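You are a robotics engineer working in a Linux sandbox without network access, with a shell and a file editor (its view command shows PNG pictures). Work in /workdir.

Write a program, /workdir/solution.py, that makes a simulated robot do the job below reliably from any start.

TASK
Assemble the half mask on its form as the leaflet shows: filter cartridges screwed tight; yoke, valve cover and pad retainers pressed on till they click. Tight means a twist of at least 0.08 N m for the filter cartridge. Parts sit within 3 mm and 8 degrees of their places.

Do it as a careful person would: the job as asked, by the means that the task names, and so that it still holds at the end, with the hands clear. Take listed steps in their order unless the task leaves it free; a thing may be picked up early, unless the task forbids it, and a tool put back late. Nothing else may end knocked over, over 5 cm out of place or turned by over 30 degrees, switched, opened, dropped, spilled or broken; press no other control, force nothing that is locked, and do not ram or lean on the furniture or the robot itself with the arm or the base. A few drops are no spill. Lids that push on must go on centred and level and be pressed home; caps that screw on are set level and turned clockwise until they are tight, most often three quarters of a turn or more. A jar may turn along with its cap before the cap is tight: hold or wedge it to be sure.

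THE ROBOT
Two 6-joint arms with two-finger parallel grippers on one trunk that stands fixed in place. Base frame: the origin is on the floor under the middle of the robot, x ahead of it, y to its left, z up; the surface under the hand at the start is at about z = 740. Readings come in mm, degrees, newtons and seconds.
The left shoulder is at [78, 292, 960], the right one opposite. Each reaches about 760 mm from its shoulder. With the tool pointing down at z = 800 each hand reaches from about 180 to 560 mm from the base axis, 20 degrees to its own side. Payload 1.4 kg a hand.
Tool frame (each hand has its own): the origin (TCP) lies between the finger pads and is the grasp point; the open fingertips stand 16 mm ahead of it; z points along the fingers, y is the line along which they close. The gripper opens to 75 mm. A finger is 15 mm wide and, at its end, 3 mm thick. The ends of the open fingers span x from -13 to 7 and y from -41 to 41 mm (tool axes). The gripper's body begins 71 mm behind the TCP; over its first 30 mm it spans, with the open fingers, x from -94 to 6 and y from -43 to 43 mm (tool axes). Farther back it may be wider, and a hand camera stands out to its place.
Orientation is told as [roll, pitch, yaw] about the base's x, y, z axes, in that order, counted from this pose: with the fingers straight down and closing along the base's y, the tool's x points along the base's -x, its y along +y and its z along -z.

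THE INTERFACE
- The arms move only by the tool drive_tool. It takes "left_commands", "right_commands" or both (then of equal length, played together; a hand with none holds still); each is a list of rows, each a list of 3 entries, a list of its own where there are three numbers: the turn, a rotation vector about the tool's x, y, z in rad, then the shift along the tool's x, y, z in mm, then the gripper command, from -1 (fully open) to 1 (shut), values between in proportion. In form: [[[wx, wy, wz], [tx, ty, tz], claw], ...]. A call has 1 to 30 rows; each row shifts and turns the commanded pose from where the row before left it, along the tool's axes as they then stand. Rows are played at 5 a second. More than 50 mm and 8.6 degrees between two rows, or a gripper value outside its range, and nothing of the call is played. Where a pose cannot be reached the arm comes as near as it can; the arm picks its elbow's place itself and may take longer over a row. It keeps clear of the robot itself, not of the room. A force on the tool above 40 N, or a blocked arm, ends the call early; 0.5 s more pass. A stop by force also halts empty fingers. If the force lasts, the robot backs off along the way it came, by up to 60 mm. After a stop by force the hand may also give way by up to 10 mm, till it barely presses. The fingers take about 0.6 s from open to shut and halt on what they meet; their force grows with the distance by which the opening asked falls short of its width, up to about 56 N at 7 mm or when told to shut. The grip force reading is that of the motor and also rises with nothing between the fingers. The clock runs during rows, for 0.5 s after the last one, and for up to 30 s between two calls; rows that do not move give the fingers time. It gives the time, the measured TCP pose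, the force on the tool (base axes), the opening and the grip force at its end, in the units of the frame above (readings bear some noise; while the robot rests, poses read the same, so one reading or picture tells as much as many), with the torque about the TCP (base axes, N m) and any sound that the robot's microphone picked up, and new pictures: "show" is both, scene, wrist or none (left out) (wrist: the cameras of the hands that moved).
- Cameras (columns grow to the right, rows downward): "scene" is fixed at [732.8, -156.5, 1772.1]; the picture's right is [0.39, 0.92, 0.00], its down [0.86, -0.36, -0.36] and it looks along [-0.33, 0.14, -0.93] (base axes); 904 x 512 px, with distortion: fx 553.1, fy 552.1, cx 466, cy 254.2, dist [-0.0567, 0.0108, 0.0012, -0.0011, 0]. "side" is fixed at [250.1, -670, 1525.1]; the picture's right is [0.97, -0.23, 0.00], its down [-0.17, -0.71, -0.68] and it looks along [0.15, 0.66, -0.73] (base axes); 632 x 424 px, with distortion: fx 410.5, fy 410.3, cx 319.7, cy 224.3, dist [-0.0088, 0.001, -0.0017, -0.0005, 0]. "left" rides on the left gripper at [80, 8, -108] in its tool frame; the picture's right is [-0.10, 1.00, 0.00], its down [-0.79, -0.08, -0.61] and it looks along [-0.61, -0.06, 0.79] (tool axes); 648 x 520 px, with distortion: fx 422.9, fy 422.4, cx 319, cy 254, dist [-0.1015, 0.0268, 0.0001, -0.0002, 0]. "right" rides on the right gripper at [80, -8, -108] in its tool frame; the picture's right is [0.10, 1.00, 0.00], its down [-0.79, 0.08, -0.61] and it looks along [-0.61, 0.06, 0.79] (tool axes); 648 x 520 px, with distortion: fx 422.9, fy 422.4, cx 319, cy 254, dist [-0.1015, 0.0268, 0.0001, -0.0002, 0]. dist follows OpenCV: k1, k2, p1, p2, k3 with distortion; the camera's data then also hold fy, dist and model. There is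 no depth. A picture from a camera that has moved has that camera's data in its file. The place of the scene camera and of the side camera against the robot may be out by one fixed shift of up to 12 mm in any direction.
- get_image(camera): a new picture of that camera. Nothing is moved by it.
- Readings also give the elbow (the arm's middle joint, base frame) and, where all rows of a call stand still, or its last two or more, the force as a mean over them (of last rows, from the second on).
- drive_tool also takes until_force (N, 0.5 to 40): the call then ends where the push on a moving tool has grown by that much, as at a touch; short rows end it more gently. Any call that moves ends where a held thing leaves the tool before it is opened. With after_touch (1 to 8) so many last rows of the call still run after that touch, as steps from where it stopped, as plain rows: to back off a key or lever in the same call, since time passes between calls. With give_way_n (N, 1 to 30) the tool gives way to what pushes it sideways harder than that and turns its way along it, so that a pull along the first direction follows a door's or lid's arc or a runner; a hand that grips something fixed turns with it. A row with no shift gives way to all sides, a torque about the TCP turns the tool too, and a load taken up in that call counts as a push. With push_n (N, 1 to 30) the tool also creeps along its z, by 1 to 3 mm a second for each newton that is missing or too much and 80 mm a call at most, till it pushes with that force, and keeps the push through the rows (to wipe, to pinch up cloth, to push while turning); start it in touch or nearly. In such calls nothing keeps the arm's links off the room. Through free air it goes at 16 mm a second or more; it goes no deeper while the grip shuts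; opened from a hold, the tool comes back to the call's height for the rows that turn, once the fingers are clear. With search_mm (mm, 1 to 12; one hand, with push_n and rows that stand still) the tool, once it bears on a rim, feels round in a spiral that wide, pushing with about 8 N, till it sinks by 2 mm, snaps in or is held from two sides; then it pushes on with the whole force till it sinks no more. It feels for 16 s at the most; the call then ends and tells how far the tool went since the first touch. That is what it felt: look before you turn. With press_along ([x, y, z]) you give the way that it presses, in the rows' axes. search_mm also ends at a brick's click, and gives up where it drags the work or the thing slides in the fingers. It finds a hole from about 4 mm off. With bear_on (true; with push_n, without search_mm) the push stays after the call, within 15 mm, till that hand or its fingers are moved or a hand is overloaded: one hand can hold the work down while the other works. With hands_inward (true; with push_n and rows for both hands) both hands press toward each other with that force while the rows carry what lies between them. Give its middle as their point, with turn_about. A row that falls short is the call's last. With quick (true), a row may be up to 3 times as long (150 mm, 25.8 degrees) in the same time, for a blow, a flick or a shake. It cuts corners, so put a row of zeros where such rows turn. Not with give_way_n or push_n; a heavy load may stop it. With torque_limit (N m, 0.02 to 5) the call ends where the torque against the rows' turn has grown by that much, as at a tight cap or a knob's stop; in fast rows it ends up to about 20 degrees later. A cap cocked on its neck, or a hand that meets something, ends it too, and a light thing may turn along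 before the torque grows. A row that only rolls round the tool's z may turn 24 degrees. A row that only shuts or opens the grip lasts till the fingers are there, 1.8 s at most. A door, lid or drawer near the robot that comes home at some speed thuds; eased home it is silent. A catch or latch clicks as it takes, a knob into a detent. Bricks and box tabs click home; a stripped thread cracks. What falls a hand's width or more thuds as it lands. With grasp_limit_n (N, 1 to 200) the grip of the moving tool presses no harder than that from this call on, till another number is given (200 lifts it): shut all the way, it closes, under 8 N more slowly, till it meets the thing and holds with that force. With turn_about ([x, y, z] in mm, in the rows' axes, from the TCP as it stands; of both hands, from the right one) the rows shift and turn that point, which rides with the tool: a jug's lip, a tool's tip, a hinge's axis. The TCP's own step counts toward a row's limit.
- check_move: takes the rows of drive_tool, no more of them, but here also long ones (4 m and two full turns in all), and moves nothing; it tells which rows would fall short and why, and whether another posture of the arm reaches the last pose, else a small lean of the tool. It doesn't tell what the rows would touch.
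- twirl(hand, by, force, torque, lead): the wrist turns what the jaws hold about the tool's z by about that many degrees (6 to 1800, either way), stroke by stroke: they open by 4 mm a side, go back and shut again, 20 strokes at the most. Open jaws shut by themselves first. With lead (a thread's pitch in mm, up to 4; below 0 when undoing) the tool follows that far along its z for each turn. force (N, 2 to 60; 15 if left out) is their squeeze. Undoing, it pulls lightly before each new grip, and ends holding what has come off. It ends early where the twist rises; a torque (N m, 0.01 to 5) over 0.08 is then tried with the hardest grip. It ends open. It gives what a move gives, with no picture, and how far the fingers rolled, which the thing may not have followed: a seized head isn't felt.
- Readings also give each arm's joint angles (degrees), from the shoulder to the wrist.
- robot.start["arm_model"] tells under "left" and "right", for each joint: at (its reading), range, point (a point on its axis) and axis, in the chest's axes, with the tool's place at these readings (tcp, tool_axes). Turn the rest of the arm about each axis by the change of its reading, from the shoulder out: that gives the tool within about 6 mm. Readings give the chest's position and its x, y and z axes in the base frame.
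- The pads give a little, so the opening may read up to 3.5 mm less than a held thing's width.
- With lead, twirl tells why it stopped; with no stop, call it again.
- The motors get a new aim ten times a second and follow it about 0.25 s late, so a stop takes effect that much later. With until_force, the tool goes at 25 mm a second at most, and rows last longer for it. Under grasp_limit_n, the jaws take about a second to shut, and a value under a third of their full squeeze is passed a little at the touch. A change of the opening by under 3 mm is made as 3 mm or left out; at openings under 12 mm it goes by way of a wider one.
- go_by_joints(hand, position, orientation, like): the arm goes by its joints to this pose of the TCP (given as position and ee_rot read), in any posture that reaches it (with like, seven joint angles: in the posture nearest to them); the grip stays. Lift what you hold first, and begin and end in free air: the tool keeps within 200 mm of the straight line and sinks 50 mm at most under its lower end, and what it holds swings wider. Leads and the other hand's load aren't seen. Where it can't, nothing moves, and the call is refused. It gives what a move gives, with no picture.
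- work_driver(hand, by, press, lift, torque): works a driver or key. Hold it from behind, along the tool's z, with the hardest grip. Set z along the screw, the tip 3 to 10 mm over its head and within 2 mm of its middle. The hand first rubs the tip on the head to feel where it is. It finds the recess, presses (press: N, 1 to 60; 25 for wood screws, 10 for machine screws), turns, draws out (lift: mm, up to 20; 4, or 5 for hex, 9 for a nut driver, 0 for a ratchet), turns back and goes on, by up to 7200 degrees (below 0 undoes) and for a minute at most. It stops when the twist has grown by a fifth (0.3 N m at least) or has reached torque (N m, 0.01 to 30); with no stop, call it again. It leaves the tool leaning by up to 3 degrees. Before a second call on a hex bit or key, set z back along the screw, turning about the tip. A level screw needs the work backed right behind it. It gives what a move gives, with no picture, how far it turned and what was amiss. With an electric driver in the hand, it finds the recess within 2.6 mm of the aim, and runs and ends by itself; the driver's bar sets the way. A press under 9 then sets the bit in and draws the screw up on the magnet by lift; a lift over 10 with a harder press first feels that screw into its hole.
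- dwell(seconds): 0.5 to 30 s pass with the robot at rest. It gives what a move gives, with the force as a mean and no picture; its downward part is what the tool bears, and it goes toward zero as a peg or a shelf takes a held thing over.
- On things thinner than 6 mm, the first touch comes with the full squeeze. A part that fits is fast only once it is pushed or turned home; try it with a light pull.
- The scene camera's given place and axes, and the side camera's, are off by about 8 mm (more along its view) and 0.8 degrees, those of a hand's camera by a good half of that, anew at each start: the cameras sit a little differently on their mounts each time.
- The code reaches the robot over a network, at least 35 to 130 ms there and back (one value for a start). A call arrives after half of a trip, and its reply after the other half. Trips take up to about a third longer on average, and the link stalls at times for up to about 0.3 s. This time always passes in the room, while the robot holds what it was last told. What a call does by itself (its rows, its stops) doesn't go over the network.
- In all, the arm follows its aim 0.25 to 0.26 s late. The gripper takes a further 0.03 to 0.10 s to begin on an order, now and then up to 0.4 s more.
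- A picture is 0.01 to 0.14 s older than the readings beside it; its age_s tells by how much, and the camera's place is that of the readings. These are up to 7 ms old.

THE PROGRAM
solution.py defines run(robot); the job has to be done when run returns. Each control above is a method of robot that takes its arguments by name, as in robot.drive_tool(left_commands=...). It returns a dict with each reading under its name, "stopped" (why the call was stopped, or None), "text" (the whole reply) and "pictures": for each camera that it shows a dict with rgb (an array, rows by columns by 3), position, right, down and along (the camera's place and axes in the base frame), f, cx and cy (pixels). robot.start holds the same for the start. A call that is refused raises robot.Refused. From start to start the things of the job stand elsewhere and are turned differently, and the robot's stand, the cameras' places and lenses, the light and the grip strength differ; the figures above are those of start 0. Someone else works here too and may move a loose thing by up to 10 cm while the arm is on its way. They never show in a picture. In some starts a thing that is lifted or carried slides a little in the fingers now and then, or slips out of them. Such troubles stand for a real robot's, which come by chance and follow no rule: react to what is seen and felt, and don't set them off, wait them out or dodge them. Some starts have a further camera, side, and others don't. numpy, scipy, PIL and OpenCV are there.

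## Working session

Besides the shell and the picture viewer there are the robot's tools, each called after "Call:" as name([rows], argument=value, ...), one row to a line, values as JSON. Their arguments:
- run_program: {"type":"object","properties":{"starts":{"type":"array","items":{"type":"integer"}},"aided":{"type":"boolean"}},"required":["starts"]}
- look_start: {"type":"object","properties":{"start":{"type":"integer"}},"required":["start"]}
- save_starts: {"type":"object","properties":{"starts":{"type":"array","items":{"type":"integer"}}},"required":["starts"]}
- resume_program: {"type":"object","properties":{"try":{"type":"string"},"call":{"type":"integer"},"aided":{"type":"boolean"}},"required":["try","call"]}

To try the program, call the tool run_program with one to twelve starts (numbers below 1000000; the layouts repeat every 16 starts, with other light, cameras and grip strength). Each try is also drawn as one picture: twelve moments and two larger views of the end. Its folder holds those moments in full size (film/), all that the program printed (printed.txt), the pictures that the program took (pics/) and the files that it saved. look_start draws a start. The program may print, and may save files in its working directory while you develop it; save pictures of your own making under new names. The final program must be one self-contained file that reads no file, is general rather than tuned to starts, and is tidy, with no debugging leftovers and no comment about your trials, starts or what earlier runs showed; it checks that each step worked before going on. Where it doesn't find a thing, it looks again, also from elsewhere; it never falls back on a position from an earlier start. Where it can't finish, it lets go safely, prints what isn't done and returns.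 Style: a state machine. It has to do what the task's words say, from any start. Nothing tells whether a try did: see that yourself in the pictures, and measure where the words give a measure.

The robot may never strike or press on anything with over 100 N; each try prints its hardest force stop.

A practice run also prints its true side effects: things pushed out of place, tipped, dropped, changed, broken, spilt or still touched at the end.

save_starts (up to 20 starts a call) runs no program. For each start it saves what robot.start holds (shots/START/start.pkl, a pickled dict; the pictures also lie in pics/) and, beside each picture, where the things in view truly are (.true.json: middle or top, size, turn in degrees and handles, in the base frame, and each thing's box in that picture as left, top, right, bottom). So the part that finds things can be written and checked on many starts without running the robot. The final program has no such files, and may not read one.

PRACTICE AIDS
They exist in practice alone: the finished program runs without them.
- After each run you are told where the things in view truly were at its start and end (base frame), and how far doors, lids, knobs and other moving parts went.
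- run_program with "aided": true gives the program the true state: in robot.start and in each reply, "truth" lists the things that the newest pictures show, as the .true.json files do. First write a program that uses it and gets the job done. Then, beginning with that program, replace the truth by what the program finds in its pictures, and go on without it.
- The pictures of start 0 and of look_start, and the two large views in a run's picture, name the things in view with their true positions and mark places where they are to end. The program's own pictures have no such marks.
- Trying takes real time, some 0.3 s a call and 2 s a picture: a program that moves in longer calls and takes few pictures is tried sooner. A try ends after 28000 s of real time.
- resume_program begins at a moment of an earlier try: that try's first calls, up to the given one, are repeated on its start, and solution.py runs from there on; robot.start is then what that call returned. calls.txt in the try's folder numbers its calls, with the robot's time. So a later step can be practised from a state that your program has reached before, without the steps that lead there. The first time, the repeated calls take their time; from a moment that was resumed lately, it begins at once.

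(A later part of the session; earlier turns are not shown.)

```bash
cd /workdir/dev; ls; ls src bak; wc -l src/*.py; diff -r src bak/src_073 && echo same
```

```text
P.json
aik.py
arg.txt
bak
base.py
bowl1.py
bowl2.py
bowl3.py
bowl4.py
build.sh
cal2.py
cal3.py
cal9.py
calib.py
calrep.py
cfg.py
cfg2.py
cfg3.py
cfg4.py
cfg5.py
cfg6.py
d1.py
d2.py
d3.py
dbg.py
dbg_v1.py
drop.py
drop2.py
drop4.py
dv.py
dv2.py
e1.py
e2.py
e3.py
e4.py
e5.py
eq.py
eq2.py
eq3.py
eye1.py
eye2.py
form1.py
fp1.py
fp2.py
fp3.py
fp4.py
fp5.py
hand.pkl
hl.sh
ho1.py
kin.py
lg.sh
mont.py
mot0.py
mot1.py
off.py
p1.py
p7.py
pad1.py
pad2.py
pl.py
sag.pkl
shapes_dev.py
src
src_v1
st.py
sub.py
sv.py
t1.py
t10.py
t11.py
t12.py
t13.py
t14.py
t2.py
t20.py
t3.py
t4.py
t5.py
t6.py
t7.py
t8.py
t9.py
tr.py
vv.py
x0.py
x1.py
x10.py
x11.py
x12.py
x13.py
x14.py
x15.py
x16.py
x2.py
x3.py
x4.py
x5.py
x6.py
x7.py
x8.py
x9.py
xlib.py
y1.py
y10.py
y2.py
y3.py
y4.py
y5.py
y6.py
y7.py
y8.py
y9.py
bak:
src_045
src_046
src_048
src_051
src_052
src_055
src_059
src_060
src_061
src_063
src_065
src_066a
src_067
src_073

src:
s10_math.py
s20_shape.py
s25_parts.py
s30_fit.py
s40_kinematics.py
s50_map.py
s55_things.py
s60_arm.py
s65_search.py
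s70_bench.py
s80_plan.py
s90_job.py
    96 src/s10_math.py
   139 src/s20_shape.py
   170 src/s25_parts.py
   201 src/s30_fit.py
    57 src/s40_kinematics.py
    78 src/s50_map.py
   155 src/s55_things.py
   285 src/s60_arm.py
   177 src/s65_search.py
   408 src/s70_bench.py
   244 src/s80_plan.py
   488 src/s90_job.py
  2498 total
same
```

```bash
cd /workdir/dev; cat src/s90_job.py
```

```text
# ---------------------------------------------------------------- the job

def leaflet_seats(form):
    """The seats in the leaflet's order."""
    stand = Seat(FORM, None, (0, 0, 0), 0)
    stand.part = form
    mask = Seat(FACEPIECE, stand, (0, 0, PLATE[2]), 16, within=1.2)
    sides = [PORTS["left"], PORTS["right"]]
    cartridges = [Seat(CARTRIDGE, mask, (*port, 57.7), 9, rest=6, within=0.5, screwed=True) for port in sides]
    return [mask,
            Seat(YOKE, mask, (*LUG, 52), 10.1, rest=1.2, yaw=90, within=0.6, span=21, leans=tuple(range(-20, 21, 4))),
            Seat(OUTLET, mask, (*PORTS["chin"], 62.6), 4.1),
            *[Seat(INLET, mask, (*port, 62.6), 4.1) for port in sides],
            Seat(COVER, mask, (*PORTS["chin"], 58.4), 8.3, rest=1.2, span=10),
            *cartridges,
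            *[Seat(PAD, cartridge, (0, 0, 32), 4, within=0.8) for cartridge in cartridges],
            *[Seat(RETAINER, cartridge, (0, 0, 31.8), 5, rest=1.2, span=10) for cartridge in cartridges]]


State = enum.Enum("State", ["SURVEY", "CALIBRATE", "CHOOSE", "HUNT", "DRAG", "FETCH", "PRESENT", "RELEASE", "STAGE",
                            "OFFER", "INSPECT", "RETAKE", "PRESS", "SCREW", "RECOVER", "FINISH", "END"])


class Job:
    """The state machine. Each state is a method that gives the next state; a Trouble leads to RECOVER."""

    PATIENCE = 10  # troubles at one seat, after which the job is given up

    def __init__(self, robot):
        self.robot, self.mishaps = robot, (Trouble, ValueError, robot.Refused)
        parts = [FACEPIECE, YOKE, OUTLET, INLET, INLET, COVER] + 2 * [CARTRIDGE, PAD, RETAINER]
        self.bench = Bench(robot, [FORM, LEAFLET, *parts, BOWL])
        self.seats = leaflet_seats(self.bench.all(FORM)[0])
        self.state, self.calibrated, self.hunted, self.shaken = State.SURVEY, False, False, False
        self.arm, self.thing, self.carry, self.clicked = None, None, None, False

    @property
    def seat(self):
        return next((seat for seat in self.seats if not seat.done), None)

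    def step(self):
        try:
            self.state = getattr(self, self.state.name.lower())()
        except self.mishaps as trouble:
            print(f"{self.state.name}: {trouble}")
            if self.seat is None or self.seat.troubles >= self.PATIENCE + 3:
                self.state = State.FINISH
            else:
                self.seat.troubles += 1
                self.state, self.shaken = State.RECOVER, self.shaken or self.state is State.OFFER

    # ---- finding the parts

    def survey(self):
        """After a trouble, a part that does not show plainly is left to the hunt, unless that has just failed."""
        bench, kind = self.bench, self.seat.kind
        if not self.calibrated:
            bench.survey([FORM, kind])
        elif self.seat.troubles and not self.hunted:
            bench.survey([], wary=kind)
        else:
            bench.survey([seat.kind for seat in self.seats if not seat.done])
        if not bench.all(FORM, "fixed"):
            raise Trouble("the form is not to be seen")
        self.hunted = False
        return State.CHOOSE if self.calibrated else State.CALIBRATE

    def calibrate(self):
        """Each hand looks at the form from several sides, which tells its camera's place and its joints' offsets.
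        All else builds on these fits, so they have to be good ones."""
        bench, form, ready = self.bench, self.bench.all(FORM)[0], set()
        for arm, (turn, distance) in itertools.product(bench.arms.values(), ((0, 290), (-35, 270), (35, 250))):
            view = bench.look_at(arm, raised(form.place, 20)[:3, 3], turn, distance)
            fit = view and arm.eye_found and bench.fit(arm, view, form)
            if fit and fit.count > 100 and fit.score > 0.78 - 0.05 * self.seat.troubles:
                bench.take_in(arm, view, form, fit)
                bench.see_loose(arm, view)
                ready.add(arm)
        if len(ready) < len(bench.arms):
            raise Trouble("a hand does not see the form well")
        self.calibrated = True
        return State.SURVEY

    def choose(self):
        bench, seat = self.bench, self.seat
        if seat is None or seat.troubles >= self.PATIENCE or seat.rounds >= 4 * self.PATIENCE:
            return State.FINISH
        seat.rounds += 1
        if seat.part:
            return State.INSPECT
        strays = bench.all(seat.kind, "stray") or bench.all(BOWL, "loose", "stray")
        plans = [(plan_rescue(bench, thing), thing) for thing in strays] or self.clearings()
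        if not plans and bench.all(seat.kind, "missing") and not self.hunted:
            return State.HUNT
        if not plans and self.shaken:
            self.doubt_unfastened()
            return State.CHOOSE
        plans = plans or [(plan_carry(bench, thing, seat), thing) for thing in bench.all(seat.kind, "loose")]
        if not plans:
            raise Trouble(f"no {seat.kind.name} is to be seen")
        self.carry, self.thing = max(plans, key=lambda plan: plan[0].score)
        if self.carry.score < -90:
            return State.DRAG
        self.arm = bench.use(self.carry.arm)
        return State.FETCH

    def clearings(self):
        """Carries for the parts that stand close behind the form, where the mask would shut them in."""
        if self.seat.kind is not FACEPIECE or self.seat.troubles > 2:
            return []
        others = [t for t in self.bench.things if t.state == "loose" and t.kind is not FACEPIECE]
        offsets = [(t.place - self.seat.place)[:2, 3] for t in others]
        behind = [thing for thing, (x, y) in zip(others, offsets) if x > 60 and np.hypot(x, y) < 160]
        plans = [(plan_clearing(self.bench, thing), thing) for thing in behind]
        return [(carry, thing) for carry, thing in plans if carry.score > -90]

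    def doubt_unfastened(self):
        """After a mishap, the valves and pads that nothing holds down yet are to be inspected again."""
        self.shaken = False
        for seat in self.seats:
            if seat.done and seat.kind.softness:
                seat.done = any(other.done and (other.span or other.screwed) and other.base is seat.base
                                and np.allclose(other.local[:2, 3], seat.local[:2, 3]) for other in self.seats)

    def hunt(self):
        """Look for a lost part. One that was lost over its seat may have dropped into place."""
        seat, thing = self.seat, self.bench.all(self.seat.kind, "missing")[0]
        seat.troubles, self.shaken, last = seat.troubles + 1, True, thing.place
        if seat.hold and np.hypot(*(last - seat.place)[:2, 3]) < 30:
            self.arm, seat.part = seat.hold[0], thing
            if self.seated(seat.rest + 2.2):
                self.clicked = "snap" in self.arm.heard
                return State.INSPECT
            seat.part = None
            thing.stands(last, 50, state="missing")
        self.hunted = not (seat.kind is FACEPIECE and self.bench.hunt_bowl() or self.bench.hunt(thing))
        return State.CHOOSE

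    # ---- carrying

    def find_again(self):
        """See the chosen part from nearby; tells whether it still lies as it was planned for."""
        thing, planned = self.thing, self.thing.place
        if not self.bench.see_anew(self.arm, self.arm.view(), thing):
            self.bench.disbelieve(thing)
            raise Trouble(f"the {thing.kind.name} is not where it was")
        return np.all(np.less(apart(planned, thing.place), 6))

    def drag(self):
        """Draw a part that no grip reaches over the table, with the shut fingertips behind it."""
        bench, thing = self.bench, self.thing
        plan = None if any(arm.load for arm in bench.arms.values()) else plan_drag(bench, thing)
        if plan is None:
            bench.disbelieve(thing)
            raise Trouble(f"the {thing.kind.name} seems to be out of reach")
        arm, T, shift = plan
        self.arm, touch = bench.use(arm), inv(thing.place) @ T
        arm.grip(75)
        bench.approach(arm, T, thing.kind.height + 35)
        if not self.find_again():
            return State.CHOOSE
        T = thing.place @ touch
        arm.grip(0, grasp_limit_n=10)
        arm.settle(raised(T, thing.kind.height + 2), TIP, 1.5, 2.5, tries=3)
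        for goal, speed in ((T, 3), (moved(T, shift), 5), (moved(T, shift - 8 * unit(shift)), 3)):
            arm.move(goal, speed, free=False)
        arm.move(raised(arm.seen_tool(), 25), speed=6)
        thing.state = "missing"
        self.seat.troubles += 1
        return State.SURVEY

    def fetch(self):
        bench, arm, thing = self.bench, self.arm, self.thing
        kind, grip, width, stray = thing.kind, self.carry.grip, self.carry.width, thing.state == "stray"
        over, flat = kind.height - kind.level + stray * 0.3 * width, np.clip(140 - lean_of(thing.place @ grip), 0, 18)
        arm.grip(opening(width))
        thing.bad_grips.append(thing.place @ grip)
        bench.approach(arm, thing.place @ grip, over + 45 - flat)
        if not self.find_again():
            thing.bad_grips.pop()
            return State.CHOOSE
        for height in (over + 8, 0, 0, 0, 0):
            if apart(arm.seen_tool(), thing.place @ grip)[0] < 1.5:
                break
            within, level = (2.5, 3.0) if height else (1.0, 1.3)
            arm.settle(raised(thing.place @ grip, height), within=within, level=level, tries=4)
            thing.loosen(0.3)
            if not bench.see(arm, arm.view(), thing) and height:
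                raise Trouble(f"the {kind.name} is not where it was")
        if kind.ledge:
            arm.grip(width + 3)
            arm.move(thing.place @ raised(grip, -kind.ledge), speed=2, free=False)
        arm.take(thing, grip, width)
        thing.bad_grips.clear()
        if bench.other(arm).load:
            return State.RELEASE
        arm.move(raised(arm.seen_tool(), 25), speed=8)
        if kind is BOWL:
            return State.PRESENT
        bench.see_load(arm, arm.view())
        return State.OFFER if self.carry.spot is None and not stray else State.STAGE

    def present(self):
        """Roll the overturned facepiece over in the air, so that the other hand can take it by a port."""
        bench, arm = self.bench, self.arm
        bench.travel(arm, plan_handover(bench, arm))
        bench.all(FACEPIECE)[0].stands(arm.tool @ arm.in_hand @ OVERTURN, 8, 8, "stray")
        return State.CHOOSE

    def release(self):
        """The hand that held the facepiece out lets go of it and withdraws."""
        bench, arm, giver = self.bench, self.arm, self.bench.other(self.arm)
        giver.load.state = "missing"
        giver.let_go(20)
        arm.move(raised(arm.seen_tool(), 25), speed=5)
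        giver.move(giver.seen_tool() @ pose(-WITHDRAWAL * Z), speed=10)
        bench.park(giver)
        bench.see_load(arm, arm.view())
        return State.STAGE

    def stage(self):
        """Set the held part down on the table, to be gripped anew. One that is not upright yet is looked for again."""
        bench, arm, thing = self.bench, self.arm, self.arm.load
        rest = plan_rest(bench, arm, plan_spot(bench, arm) if self.carry.spot is None else self.carry.spot)
        if rest is None:
            raise Trouble(f"the {thing.kind.name} cannot be set down")
        bench.approach(arm, rest @ inv(arm.in_hand), 22)
        bench.see_load(arm, arm.view())
        arm.move(raised(rest, -4) @ inv(arm.in_hand), speed=3, free=False)
        place = arm.seen_tool() @ arm.in_hand
        arm.relax()
        arm.let_go(16)
        thing.stands(upright((*place[:2, 3], bench.room.table), yaw_of(place)), 2.5)
        arm.move(raised(arm.seen_tool(), 28), speed=5)
        if lean_of(place) > 20:
            thing.state, self.hunted = "missing", False
        else:
            bench.see_anew(arm, arm.view(), thing)
        return State.CHOOSE

    def sight(self, sunk=False):
        """The held part's pose against its seat, both from one picture. A sunk part may be hidden, as may the form."""
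        bench, arm, seat = self.bench, self.arm, self.seat
        for _ in range(3):
            view = arm.view()
            base, load = bench.see(arm, view, seat.base.part), bench.see_load(arm, view)
            if (base or seat.base.kind is FORM) and (load or sunk):
                return inv(seat.place) @ arm.seen_tool() @ arm.in_hand
            seat.base.part.loosen(2, 3 if seat.screwed else 0.5)
        raise Trouble(f"the {seat.kind.name} or its seat is not to be seen")

    def align(self, stance, height):
        """Bring the held part to rest right over its seat. A cartridge that its thread has caught stays there."""
        arm, seat = self.arm, self.seat
        for tries in range(9):
            arm.settle(raised(seat.place, height) @ stance @ inv(arm.in_hand), arm.in_hand[:3, 3], seat.within, 2.0)
            miss = self.sight()[:3, 3] - raised(stance, height)[:3, 3]
            if seat.screwed and miss[2] < seat.mouth - height:
                return arm.move(raised(arm.seen_tool(), -12), speed=3, free=False)
            if np.hypot(*miss[:2]) < seat.within + 0.04 * tries and abs(miss[2]) < 2.8:
                return
        raise Trouble(f"the {seat.kind.name} does not come to rest over its seat")

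    def lower(self, stance):
        """Come down on the seat, less far if the part leans; gives None if it went in, else how it lies.
        One that snaps on may feel for its way."""
        arm, seat = self.arm, self.seat
        sunk = min(seat.mouth - 2.0, seat.rest + 4 + 0.25 * lean_of(stance))
        height = seat.rest - 2.5 + 0.018 * lean_of(stance) ** 2
        arm.move(raised(seat.place, height) @ stance @ inv(arm.in_hand), speed=3, free=False)
        lie = self.sight(sunk=True)
        if lie[2, 3] > sunk and seat.span:
            arm.feel_for_seat()
            lie = self.sight(sunk=True)
            if sunk < lie[2, 3] < seat.mouth - 2:
                arm.move(raised(arm.seen_tool(), seat.rest - lie[2, 3]), speed=2, free=False)
                lie = self.sight(sunk=True)
        return None if lie[2, 3] < sunk else lie

    def offer(self):
        """Put the held part on its seat. A cartridge is let go just over its thread, so that nothing jolts the mask."""
        bench, arm, seat = self.bench, self.arm, self.seat
        stance = plan_stance(bench, arm, seat.place, [seat.base.part], seat.leans)
        if stance is None:
            raise Trouble(f"the {seat.kind.name} lies badly in the hand")
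        seat.base.part.loosen(0.5, 0.2)
        seat.hold, arm.heard = (arm, stance @ inv(arm.in_hand), self.carry.width), ""
        bench.approach(arm, seat.place @ stance @ inv(arm.in_hand), seat.mouth + 20)
        if seat.screwed:
            arm.grip(0, grasp_limit_n=10)
        self.sight()
        for _ in range(6):
            self.align(stance, seat.mouth + (7.5 if seat.screwed else 5))
            stuck = None if seat.screwed else self.lower(stance)
            if stuck is None:
                break
            off_the_rim = np.clip(12 * (stuck[:2, 2] - stance[:2, 2]), -0.7, 0.7)
            stance[:2, 3] = np.clip(stance[:2, 3] + off_the_rim, -1.4, 1.4)
            arm.move(raised(arm.seen_tool(), 12), speed=4)
        else:
            raise Trouble(f"the {seat.kind.name} does not go on")
        for _ in range(3 * (seat.kind is PAD)):
            sunk = seat.mouth + 0.5 - apply(inv(seat.place) @ arm.seen_tool(), TIP)[2]
            if sunk > 0:
                arm.move(raised(arm.seen_tool(), sunk + 0.6), speed=1.5, free=False)
        seat.part, seat.hold = arm.load, (arm, stance @ inv(arm.in_hand), self.carry.width)
        if not seat.screwed:
            arm.relax()
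        arm.let_go(5 if seat.screwed or seat.kind.softness else 11)
        seat.part.stands(raised(seat.place, seat.rest), 1, 2, "fixed")
        if seat.screwed:
            arm.grip(68)
        arm.move(raised(arm.seen_tool(), 25), speed=4)
        self.clicked = "snap" in arm.heard
        return State.INSPECT

    # ---- checking and fastening

    def measure(self, seat, arm, view):
        """A placed part's offset from its seat, both from one picture; None if either does not show.
        The outline of a valve or a pad is too like that of its empty seat, so it must also hide that seat."""
        kind = seat.kind
        seat.base.part.loosen(0.5, 0.2)
        seat.part.stands(raised(seat.place, seat.rest / 2), 1.5, 1 + seat.rest / 2, "fixed")
        base = self.bench.see(arm, view, seat.base.part)
        if not base or kind.softness and laid_bare(view, seat.base.kind.shape, base.T, kind.shape, seat.local) > 0.6:
            return None
        part = self.bench.see(arm, view, seat.part)
        return part and inv(base.T @ seat.local) @ part.T

    def seated(self, height, aside=2.5):
        """Whether the part is seen at most that far over and beside its seat; in doubt, from elsewhere too."""
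        arm, seat = self.arm, self.seat
        for turn in (None, 0, 35, -35):
            view = arm.view() if turn is None else self.bench.look_at(arm, seat.place[:3, 3], turn, 210)
            lie = view and self.measure(seat, arm, view)
            if lie is not None and np.hypot(*lie[:2, 3]) < aside and lie[2, 3] < height:
                return True
        return False

    def inspect(self):
        seat = self.seat
        self.arm = self.bench.use(seat.hold[0])
        may_lean = seat.kind is YOKE and seat.troubles % 2 == 0
        if not (self.seated(6.5, 3.5) if may_lean else self.seated(seat.rest + 2.2)):
            return State.RETAKE
        if seat.screwed or seat.span:
            return State.SCREW if seat.screwed else State.PRESS
        seat.done = True
        return State.CHOOSE

    def retake(self):
        """Grip a part that lies askew on its seat as it was held before, and lift it off to begin anew."""
        bench, seat = self.bench, self.seat
        (arm, grip, width), part, seat.part = seat.hold, seat.part, None
        print(f"The {seat.kind.name} is not on its seat.")
        seat.troubles += 1
        self.arm, self.shaken, part.state = bench.use(arm), True, "missing"
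        arm.grip(opening(width))
        bench.approach(arm, seat.place @ grip, 45)
        bench.see(arm, arm.view(), seat.base.part)
        part.stands(raised(seat.place, seat.rest + 2.5), 2, 2, "missing")
        arm.settle(part.place @ grip, within=1.2, level=2.0, tries=3)
        arm.take(part, grip, width)
        if seat.screwed:
            arm.move(turned(arm.seen_tool(), Z * 25 * DEG, part.place[:3, 3]), speed=10, free=False)
        arm.move(raised(arm.seen_tool(), 25), speed=4)
        bench.see_load(arm, arm.view())
        return State.RECOVER

    def press(self):
        """Push with the fingertips, ever harder, till the part clicks. A second attempt ends in a short, hard push."""
        bench, seat = self.bench, self.seat
        part, height = seat.part, seat.kind.height + seat.rest
        beneath = [seat.base.part] + [s.part for s in self.seats if s.base is seat.base]
        facing = yaw_of(seat.base.part.place) if seat.kind.period else None
        arm, axes = plan_push(bench, apply(seat.place, Z * height), seat.span, beneath, facing)
        self.arm = bench.use(arm)

        def at(rise):
            return pose(apply(seat.place, Z * (height + rise)) - axes @ TIP, axes)

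        hover = 5 + 1.8 * max(apply(inv(seat.place), part.place[:3, 3])[2] - seat.rest - 0.7, 0)
        arm.grip(seat.span)
        bench.approach(arm, at(0), hover + 11)
        for _ in range(2):
            if not bench.see(arm, arm.view(), seat.base.part):
                raise Trouble(f"the seat of the {seat.kind.name} is not to be seen")
            arm.settle(at(hover), TIP, 1.0, 2.5)
        arm.heard = ""
        arm.move(at(-1), speed=3, free=False)
        T, force, stop = at(-1), 0, None
        slant, aims = (9, (6, 11, 15, 18, 34)) if seat.pressed else (5, (6, 10, 13, 16, 19, 22, 25, 30))
        way, seat.pressed = -Z + np.tan(slant * DEG) * unit((T[:3, 3] - waist(arm.hand)) * (1, 1, 0)), True
        for aim in aims:
            stop, force = arm.work([(T, way * f) for f in np.linspace(force, aim, 4)[1:]], TIP), aim
            if stop or "snap" in arm.heard or self.clicked and force > 12:
                break
        if not stop:
            arm.work([(T, way * f) for f in np.linspace(force, 0, 8)[1:]], TIP)
        arm.move(at(25))
        self.clicked |= "snap" in arm.heard
        if not self.clicked or not self.seated(2.2):
            raise Trouble(f"the {seat.kind.name} did not click home")
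        seat.done = True
        return State.CHOOSE

    def screw(self):
        """Turn a cartridge clockwise, stroke by stroke, till the twist stops the hand twice at the same place."""
        bench, seat = self.bench, self.seat
        part = seat.part
        arm, tilt, first, last = plan_strokes(bench, part)
        self.arm, home = bench.use(arm), part.kind.grip(0, 0, 0, tilt)
        point = apply(inv(home), 28 * Z)

        def at(azimuth):
            return upright(part.place[:3, 3], azimuth) @ home

        def stroke():
            start = yaw_of(arm.seen_tool() @ inv(home))
            arm.grip(0, grasp_limit_n=12)
            if abs(arm.width - part.kind.widths[0] + 1.5) > 5:
                raise Trouble("the fingers did not meet the cartridge")
            azimuths = start + (last - start) * eased(int(abs(last - start) / 3.6) + 1)
            arm.work([(at(start), -Z * force) for force in (2, 4)], point)
            stop = arm.work([(at(azimuth), -4 * Z) for azimuth in azimuths], point, torque_limit=0.25)
            end = yaw_of(arm.seen_tool() @ inv(home))
            if not stop:
                arm.work([(at(end), -Z * force) for force in (2, 0)], point)
            arm.grip(68)
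            back = end + (first - end) * eased(int(abs(first - end) / 6) + 2)
            arm.follow(joints_for(arm.hand, inv(arm.drift) @ np.array([at(azimuth) for azimuth in back])))
            return start - end, stop

        arm.grip(68)
        bench.approach(arm, at(first), 28)
        turned_by, stops = 0.0, 0
        while stops < 2:
            part.loosen(0.5, 1)
            if not bench.see(arm, arm.view(), part) or turned_by > 1300:
                raise Trouble("the cartridge does not draw down its thread")
            arm.settle(at(first), within=1.0, level=2.0, tries=3)
            angle, stop = stroke()
            turned_by, stops = turned_by + angle, (stops + 1 if angle < 25 else 1) if stop else 0
        arm.move(raised(arm.seen_tool(), 28), speed=6)
        if not self.seated(2.0):
            raise Trouble("the cartridge is stuck over its seat")
        seat.done = True
        return State.CHOOSE

    # ---- troubles and the end

    def recover(self):
        """Back off; a part that is still in a hand goes down on the table."""
        bench = self.bench
        if self.arm and not self.arm.load:
            self.arm.grip(min(75, self.arm.width + 12))
            bench.back_off(self.arm)
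        for arm in bench.arms.values():
            if arm.load:
                self.arm, self.carry = bench.use(arm), Carry()
                bench.back_off(arm)
                if arm.load.kind is BOWL:
                    bench.all(FACEPIECE)[0].state = "missing"
                return State.STAGE
        return State.SURVEY

    def finish(self):
        for seat in self.seats:
            if not seat.done:
                print(f"Not done: the {seat.kind.name} is not fitted.")
        for arm in self.bench.arms.values():
            try:
                if arm.load:
                    arm.let_go(12)
                self.bench.back_off(arm)
                self.bench.park(arm)
            except self.mishaps as trouble:
                print(f"The {arm.hand} hand stays where it is: {trouble}")
        return State.END


def run(robot):
    job = Job(robot)
    while job.state is not State.END:
        job.step()
```

```bash
cd /workdir/dev; cat src/s70_bench.py
```

```text
# ---------------------------------------------------------------- looking, reaching and carrying

class Bench:
    """The two arms at the table, with everything that is known to stand on it."""

    STAND = [(0, 0, 0, 168, 435, 12, 872), (-15, 0, 0, 0, 0, 45, 3000),
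             (60, 300, 0, 0, 0, 50, 1010), (60, -300, 0, 0, 0, 50, 1010)]
    CRUISE = 82.0

    def __init__(self, robot, kinds):
        self.robot, self.room = robot, Map()
        readings = dict(robot.start)
        self.arms = {hand: Arm(robot, readings, self.room, hand) for hand in SIDE}
        self.things, self.clutter, self.mirages = [Thing(kind, self.room) for kind in kinds], None, []
        self.extent = {hand: 420.0 for hand in SIDE}
        self.openness = self.read_table(self.scene(robot.start)).openness()

    def all(self, kind, *states):
        return [thing for thing in self.things if thing.kind is kind and (thing.state in states or not states)]

    def other(self, arm):
        return next(other for other in self.arms.values() if other is not arm)

    # ---- free space

    def lumps(self, without=()):
        """All obstacles. There may be a wall wherever the table is not known to go on."""
        walls = [(500, side * (self.extent[hand] + 175), 0, 900, 200, 0, 3000) for hand, side in SIDE.items()]
        things = [t.kind.lumps_at(t.place) for t in self.things if t.standing and t not in without]
        return np.vstack(self.STAND + walls + (self.clutter or []) + things)

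    def room_for(self, arm, poses, width, without=(), load=None):
        """Clearance (mm) of the hand, and of what it holds, at each pose. The fingertips may come down to the table.
        The other arm counts while it holds something; else it is parked."""
        points, other, lumps = hand_points(arm.hand, width), self.other(arm), self.lumps(without)
        spheres = carried(poses, points if load is None else np.vstack([points, load]))
        if other.load:
            balls = arm_balls(other.hand, other.q, other.width)
            lumps = np.vstack([lumps, [(x, y, 0, 0, 0, radius, z + radius) for x, y, z, radius in balls]])
        middle, size = poses[:, :2, 3].mean(0), np.ptp(poses[:, :2, 3], axis=0).max() + 260
        near = np.hypot(*(lumps[:, :2] - middle).T) < size + np.hypot(*lumps[:, 3:5].T) + lumps[:, 5]
        lumps = np.vstack([self.STAND, lumps[near]])
        batches = np.array_split(spheres, len(poses) // 60 + 1)
        gaps = np.concatenate([clearances(batch, lumps).min(-1) for batch in batches])
        upper = points[:, 2] < -30
        return np.minimum(gaps, (spheres[:, :len(points)][:, upper, 2] - points[upper, 3]).min(-1) - self.room.table)

    def comfort(self, arm, poses, width, without=(), rise=30.0):
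        """How well an arm takes each pose and comes down to it; below zero where it cannot."""
        above = poses.copy()
        above[:, 2, 3] += rise
        free = np.minimum(arm.slack(poses), arm.slack(above) + 1.5) - 2
        score, fit = np.full(len(poses), -99.0), free > 0
        if fit.any():
            gap = np.minimum(*[self.room_for(arm, some[fit], width, without) for some in (poses, above)]) - 3
            least, roll = np.minimum(free[fit], gap * 1.5), joints_for(arm.hand, poses[fit])[:, 5]
            score[fit] = np.where(least > 0, 1 + 14 * np.tanh(least / 14) + 4 * np.exp(-(roll / 60) ** 2), -99)
        return score

    def way(self, arm, T, without=(), speed=40.0):
        """Joint angles that lead to a pose: up, over at a safe height, and down. None if there is no free way."""
        start, load = arm.tool, arm.load_points()
        points = np.vstack([hand_points(arm.hand, arm.width), load])

        def via(end, height, inward):
            spheres = carried(end, points)
            lift = Z * max(0.0, self.room.table + height - (spheres[:, 2] - spheres[:, 3]).min())
            out = unit((end[:3, 3] - waist(arm.hand)) * (1, 1, 0))
            options = [turned(moved(end, lift - out * inward), np.cross(out, Z) * lean * DEG, end[:3, 3] + lift)
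                       for lean in (0, 15, 30)]
            options += [moved(end, lift - out * back) for back in (15, 30, 60, 100)]
            return next((V for V in options if arm.slack(V) > 0.5), None)

        best = (-np.inf, None)
        for height, inward in itertools.product((self.CRUISE, 125, 160, 200), (0, -40, 50)):
            first, last = via(start, height, inward), via(T, height, inward)
            if first is None or last is None:
                continue
            qa, qb = joints_for(arm.hand, first), joints_for(arm.hand, last)
            length = max(apart(first, last)[0], 5 * np.abs(qb - qa).max())
            over = qa + (qb - qa) * eased(int(length / speed * 1.3) + 1)[:, None]
            up = arm.line(start, first, 25)
            path = np.vstack([up, over, arm.line(last, T, 25)])
            if np.isnan(path).any():
                continue
            poses = np.array([chain(arm.hand, q)[0] for q in path])
            if arm.slack(poses).min() < min(0, arm.slack(start) - 1, arm.slack(T) - 1):
                continue
            ends = self.room_for(arm, np.array([start, T]), arm.width, without, load)
            wanted = np.min([gap - 2 + 0.15 * np.linalg.norm(poses[:, :3, 3] - end[:3, 3], axis=1)
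                             for gap, end in zip(ends, (start, T))], 0)
            spheres = carried(poses[len(up):][:len(over)], points)
            margin = min((self.room_for(arm, poses, arm.width, without, load) - np.minimum(wanted, 22)).min(),
                         (spheres[..., 2] - spheres[..., 3]).min() - self.room.table - self.CRUISE + 10)
            best = better(best, (margin, path))
            if margin >= 0:
                break
        return best[1] if best[0] > -8 else None

    def travel(self, arm, T):
        way = self.way(arm, T)
        if way is None:
            raise Trouble("there is no free way")
        arm.go(way)

    def approach(self, arm, T, height):
        """Travel to a height over a pose, or as near to that height as the arm reaches."""
        heights = [h for h in np.linspace(height, min(height, 20), 8) if arm.slack(raised(T, h)) > 0.5]
        if not heights:
            raise Trouble("a pose is out of reach")
        self.travel(arm, raised(T, heights[0]))

    def back_off(self, arm):
        """Rise from whatever the hand may touch."""
        arm.drift = np.eye(4)
        heights = [h for h in (30, 20, 10) if arm.slack(raised(arm.tool, h)) > 0]
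        if heights and (arm.tool[2, 3] < self.room.table + 150 or self.other(arm).load):
            arm.move(raised(arm.tool, heights[0]), speed=6)

    def park(self, arm, aside=390):
        T = pose((225, min(aside, self.extent[arm.hand] - 125) * SIDE[arm.hand], 960), leaning(0, 5))
        if apart(arm.tool, T)[0] > 25:
            self.travel(arm, T)

    def use(self, arm):
        """An arm, with the other one out of its way unless it has something to hand over."""
        if not self.other(arm).load:
            self.park(self.other(arm))
        return arm

    def nearest_arm(self, point):
        return self.arms["left" if point[1] > 0 else "right"]

    def look_at(self, arm, point, turn=0.0, distance=300.0):
        """Bring a hand's camera to face a point from about that far, and take a picture; None if it cannot."""
        bearing = bearing_of(point - waist(arm.hand))
        options = [(leaning(bearing + turn * k, tilt), distance * far)
                   for far in (1, 1.2, 1.5) for k in (1, 0.5, 0) for tilt in (5, 15, 25, -10, -25)]
        sightline = np.array([-0.45, 0, 0.89])
        poses = np.array([pose(point - R @ (arm.eye[:3, 3] + far * sightline), R) for R, far in options])
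        usable = (arm.slack(poses) > 6) & (self.room_for(arm, poses, 75) > 25) & (poses[:, 2, 3] > self.room.table + 95)
        self.use(arm).grip(75)
        way = next((way for way in (self.way(arm, T) for T in poses[usable][:4]) if way is not None), None)
        if way is None:
            return None
        arm.go(way)
        return arm.view()

    # ---- sight

    def hiders(self, view, arm, thing, T):
        """Other things that may stand between the camera and a thing at T (camera frame)."""
        back = inv(arm.seen_tool() @ view.tool)
        others = [(t.kind, back @ t.place) for t in self.things
                  if t is not thing and t.standing and t.kind.shape.solids]
        if arm.load and arm.load is not thing:
            others.append((arm.load.kind, inv(view.tool) @ arm.in_hand))

        def in_the_way(kind, place):
            (a, ra), (b, rb) = [(apply(P, k.middle), np.hypot(k.radius, k.height / 2))
                                for k, P in ((kind, place), (thing.kind, T))]
            da, db = np.linalg.norm(a), np.linalg.norm(b)
            return da - ra < db + rb and np.arccos(np.clip(a @ b / da / db, -1, 1)) < ra / da + rb / db

        return [(kind.shape, place) for kind, place in others if in_the_way(kind, place)]

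    def fit(self, arm, view, thing, turn=0.0):
        """Fit a thing in a hand's picture, near where the map has it."""
        T, S, _ = self.room.predict(view, thing.slot)
        if thing.state == "stray":
            T, S = T @ thing.lean, S + spread(T @ thing.lean, 0, (5, 5, 0))
        search = int(np.clip(3 * np.sqrt(S[3, 3] + S[4, 4]) * view.focal[0] / max(T[2, 3], 60), 6, 70))
        hiders, guess, attempts = self.hiders(view, arm, thing, T), T @ upright((0, 0, 0), turn), [(0, (7, 4, 3))]
        if search > 25:
            attempts += [(far, (22, 16, 11, 7, 4, 3)) for far in ((0, -0.1, 0.1) if thing.kind is FORM else (0,))]
        return best_fit(Fit(view, thing.kind.shape, guess, S, search, hiders, moved(guess, far * T[:3, 3]), reaches)
                        for far, reaches in attempts)

    def see(self, arm, view, thing):
        """A good fit of a thing, which is also taken in; else None."""
        fit = self.fit(arm, view, thing)
        partly_covered = thing.state == "fixed" and thing.kind.radius > 25
        if fit.score < (0.42 if partly_covered else 0.55) or fit.count < 20 or fit.surprise > 6:
            return None
        self.take_in(arm, view, thing, fit)
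        return fit

    def take_in(self, arm, view, thing, fit):
        """Correct the map and the arm's drift by a fit."""
        if thing.state == "stray":
            thing.stands(self.room.camera(view) @ fit.T, 3, 3, "stray")
        else:
            self.room.learn(view, thing.slot, fit)
        arm.drift = thing.place @ inv(fit.T) @ inv(self.room.camera(view))

    def see_anew(self, arm, view, thing):
        """See a thing that may have been shifted a little, or whose turn may have been misjudged."""
        thing.loosen(4)
        if thing.kind.period and self.fit(arm, view, thing).score < 0.62:
            place, doubts, scores = thing.place, (10, 0.3 if thing.standing else 5, thing.state), {}
            thing.stands(place, *doubts)
            turns = np.arange(-thing.kind.period / 2, thing.kind.period / 2, 15)
            for turn in sorted(turns, key=lambda turn: (abs(wrap(turn, 90)) > 20, abs(turn))):
                scores[turn] = self.fit(arm, view, thing, turn).score
                if scores[turn] > 0.68:
                    break
            thing.stands(place @ upright((0, 0, 0), max(scores, key=scores.get)), *doubts)
        return self.see(arm, view, thing)

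    def see_loose(self, arm, view):
        """See the loose things that stand well inside a picture, the largest first."""
        for thing in sorted((t for t in self.things if t.state == "loose"), key=lambda t: -t.kind.radius):
            seen = apply(inv(self.room.camera(view)) @ thing.place, circle(0.7 * thing.kind.radius, 0))
            if view.shows(seen).mean() > 0.7 and seen[:, 2].mean() < 450:
                self.see(arm, view, thing)

    def see_load(self, arm, view):
        """Fit the held thing, which tells how it lies in the hand. If it fits poorly it may have slid;
        a slide along the line of sight, which a picture tells least well, has to fit much better."""
        kind, back, found = arm.load.kind, inv(view.tool), []
        before = back @ arm.in_hand
        hiders = self.hiders(view, arm, arm.load, before)
        for wide, (T, shift, turn) in enumerate(((back @ arm.gripped, 0.7, 2), (before, 2, 5), (before, 5, 10))):
            S = spread(T, shift, np.multiply((1, 1, bool(kind.period)), turn))
            reaches = (12, 8, 5, 3) if wide else (7, 4, 3)
            fits = [Fit(view, shape, T, S, int(7 * shift), hiders, before, reaches) for shape in arm.shapes]
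            fit, shape = max(zip(fits, arm.shapes), key=lambda pair: pair[0].score)
            if fit.count >= 15 and fit.score > 0.5:
                deeper = abs(np.linalg.norm(fit.T[:3, 3]) - np.linalg.norm(before[:3, 3]))
                found.append((fit.score - 0.06 * wide - 0.025 * deeper, wide, fit, shape))
                if not wide and fit.score > 0.62 and fit.surprise < 3:
                    break
        if not found:
            return None
        _, wide, fit, shape = better(*found)
        arm.in_hand, arm.shapes = view.tool @ fit.T, [shape]
        if wide:
            arm.gripped = arm.in_hand
        return fit

    # ---- finding

    def scene(self, reply):
        """The scene camera's picture in a reply, with the arms marked."""
        picture = Picture(reply["pictures"]["scene"])
        picture.pose = stepped(picture.pose, self.room.state[Map.SCENE])
        for arm in self.arms.values():
            picture.mask_balls(arm_balls(arm.hand, arm.q, arm.width))
        return picture

    def read_table(self, picture):
        survey = Survey(picture, self.room.table)
        self.extent = {hand: max(far, self.extent[hand]) for hand, far in survey.extent().items()}
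        return survey

    def pictures(self):
        """Ever more pictures of the table: the scene camera's with the arms here and there, then the hands'."""
        for aside in (390, 170):
            for arm in self.arms.values():
                self.park(arm, aside)
            yield self.scene(self.robot.get_image(camera="scene"))
        yield from self.hand_views()

    def hand_views(self, first=()):
        """The hands' pictures of the `first` (point, turn, distance), then of the whole table."""
        table = [(np.array([x, y, self.room.table]), 0, 380) for y in (420, 140, -140, -420) for x in (360, 620)]
        for point, turn, distance in [*first, *table]:
            arm = self.nearest_arm(point)
            try:
                view = self.look_at(arm, point, turn, distance)
            except Trouble as trouble:
                print(f"A look is left out: {trouble}")
                self.back_off(arm)
                continue
            if view:
                view.pose = self.room.camera(view)
                yield view

    def survey(self, needed, wary=None):
        """Find the things that are not fixed yet; look on from elsewhere while one of the `needed` kinds is short.
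        A part of the kind `wary` may have overturned, so only plain sightings count for it."""
        sought = [t for t in self.things if t.state in ("missing", "loose", "stray") and t.kind is not BOWL]
        kinds, sightings, surveys = list(dict.fromkeys(t.kind for t in sought)), [], []
        for count, picture in enumerate(self.pictures()):
            survey = self.read_table(picture)
            sightings = distinct(sightings + [s for s in survey.find(kinds) if self.believable(s, s.kind is wary)])
            surveys.append(survey)
            sure = [s.kind for s in sightings if s.score > (0.45, 0.3, 0.25)[min(count, 2)]]
            if all(sure.count(k) >= sum(t.kind is k for t in sought) for k in (needed if count else kinds)):
                break
        for kind in kinds:
            things = [t for t in sought if t.kind is kind]
            self.assign(things, [s for s in sightings if s.kind is kind][:len(things)], surveys)
        self.openness, standing = surveys[0].openness(), [t for t in self.things if t.standing]
        if self.clutter is None:
            self.clutter = surveys[0].clutter(standing)
        if wary is None:
            for hand, side in SIDE.items():
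                self.extent[hand] = max([self.extent[hand]] + [side * t.place[1, 3] + 130 for t in standing])

    def disbelieve(self, thing):
        """Give up a thing's place: what was sighted there may be something else."""
        self.mirages.append((thing.kind, thing.place[:3, 3]))
        thing.state = "missing"

    def believable(self, sighting, wary):
        at = sighting.place[:3, 3]
        fixtures = [t for t in self.things if t.state == "fixed" and t.kind in (FORM, LEAFLET)]
        known = any(apart(t.place, sighting.place)[0] < 12 for t in self.all(sighting.kind, "loose"))
        mirages = sum(kind is sighting.kind and np.linalg.norm(spot - at) < 25 for kind, spot in self.mirages)
        doubtful = wary and not known and (sighting.score < 0.4 or mirages)
        return mirages < 2 and not doubtful and not any(covers(t.kind, t.place, at) for t in fixtures)

    def assign(self, things, sightings, surveys):
        """Things stay if they are sighted where the map has them, or if no picture shows that place.
        The others take the remaining sightings."""
        for thing in [t for t in things if t.standing]:
            same = [s for s in sightings if apart(s.place, thing.place)[0] < 12]
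            rim = apply(thing.place, circle(thing.kind.radius, 0))
            if same or not any(survey.picture.shows(apply(survey.back, rim)).all() for survey in surveys):
                things.remove(thing)
            if same:
                sightings.remove(same[0])
        for thing, sighting in itertools.zip_longest(things, sightings[:len(things)]):
            if sighting is None:
                thing.state = "missing"
            else:
                by_hand = sighting.picture.tool is not None
                state = "fixed" if thing.kind in (FORM, LEAFLET) else "loose"
                thing.stands(sighting.place, 12 if by_hand else 4, state=state)
                if not by_hand:
                    self.room.tie_to_scene(thing.slot, sighting.picture.pose)

    # ---- finding a part that has fallen

    def hunt(self, thing):
        """Look for a part in any pose, first where it was last known."""
        kind, last = thing.kind, np.clip(thing.place[:3, 3], (260, -600, 0), (780, 600, self.room.table + 50))
        clues = self.clues(kind, self.scene(self.robot.get_image(camera="scene")), last)
        likely = [(point, turn, 250) for turn in (0, 40) for point in [*clues[:1], last, *clues[1:3]]]
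        for view in self.hand_views(likely):
            arm = self.arms[view.hand]
            for clue in self.clues(kind, view, last):
                score, place = self.fit_anyhow(arm, view, thing, clue)
                middle = apply(place, kind.middle)
                if score >= 0.55 and self.possible(kind, middle, middle):
                    if self.confirm(arm, thing, place):
                        return True
                    break
        thing.stands(pose(last), 50, state="missing")
        return False

    def hunt_bowl(self):
        """Look for the facepiece lying upside down."""
        for picture in self.pictures():
            for sighting in distinct(Survey(picture, self.room.table).find([BOWL]))[:1]:
                if self.confirm(self.nearest_arm(sighting.place[:3, 3]), self.all(BOWL)[0], sighting.place):
                    return True
        return False

    def confirm(self, arm, thing, place):
        """Whether a close look from another side also shows a thing in a pose. It is then stray, or loose again."""
        view = self.look_at(arm, apply(place, thing.kind.middle), -30, max(200, 4 * thing.kind.radius))
        thing.stands(place, 10, 8, "stray")
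        fit = view and self.see_anew(arm, view, thing)
        if not (fit and (thing.kind is not PAD or credible(view, PAD, fit))):
            thing.state = "missing"
        elif lean_of(thing.place) < 6 and thing.place[2, 3] < self.room.table + 5:
            thing.stands(upright((*thing.place[:2, 3], self.room.table), yaw_of(thing.place)), 4)
        return thing.state != "missing"

    def clues(self, kind, picture, last):
        """Where a part's middle may be: on a patch of table that is no longer bare, or under a patch of its colour."""
        survey, eye, found = Survey(picture, self.room.table), picture.pose[:3, 3], []
        patches = sorted(survey.seeds(kind, "other", 40), key=lambda seed: np.linalg.norm(seed - last))
        coloured = (survey.seeds(kind, "magenta") if kind is CARTRIDGE else []) + survey.seeds(kind)
        for seeds, most in ((patches, 2), (coloured, 4)):
            for seed in seeds:
                line = seed + np.arange(160, -50, -2)[:, None] * (eye - seed) / (eye - seed)[2]
                gaps, heights = clearances(np.c_[line, np.zeros(len(line))], self.lumps()), line[:, 2] - self.room.table
                middle = line[np.argmax(np.minimum(gaps, heights) < 0.45 * kind.height)]
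                alone = gaps[heights > 0].min() > 0.5 * kind.radius and np.linalg.norm(seed - last) < 400
                new = len(found) < most and all(np.linalg.norm(middle - other) > kind.radius for other in found)
                if new and (alone or seeds is coloured) and self.possible(kind, middle, line):
                    found.append(middle)
        return found

    def possible(self, kind, middle, line):
        """Whether a part's middle can be there: not in another thing or on the leaflet, nor in line with a twin."""
        leaflets = [LEAFLET.lumps_at(t.place) for t in self.all(LEAFLET, "fixed")]
        off_leaflet = all(level_gaps(middle, lumps) > 0.5 * min(kind.radius, 25) for lumps in leaflets)
        twins = [apply(t.place, kind.middle) for t in self.all(kind, "loose", "fixed")]
        alone = all(np.linalg.norm(line - twin, axis=-1).min() > kind.radius for twin in twins)
        room = min(clearances(np.r_[middle, 0], self.lumps()), middle[2] - kind.middle[2] - self.room.table)
        return off_leaflet and alone and room > -8

    def fit_anyhow(self, arm, view, thing, middle):
        """The best score and pose of a part that lies in any way near a point; in doubt it is right side up."""
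        kind, back, found = thing.kind, inv(view.pose), []
        for place in kind.tumbles(middle):
            T = back @ place
            S = spread(T, 12, (12, 12, 12 * bool(kind.period)))
            fit = Fit(view, kind.shape, T, S, 40, self.hiders(view, arm, thing, T), reaches=(16, 10, 6, 4, 3))
            place = view.pose @ fit.T
            found.append(((fit.score - 0.0004 * lean_of(place)) * credible(view, kind, fit), place))
        return better(*found)
```

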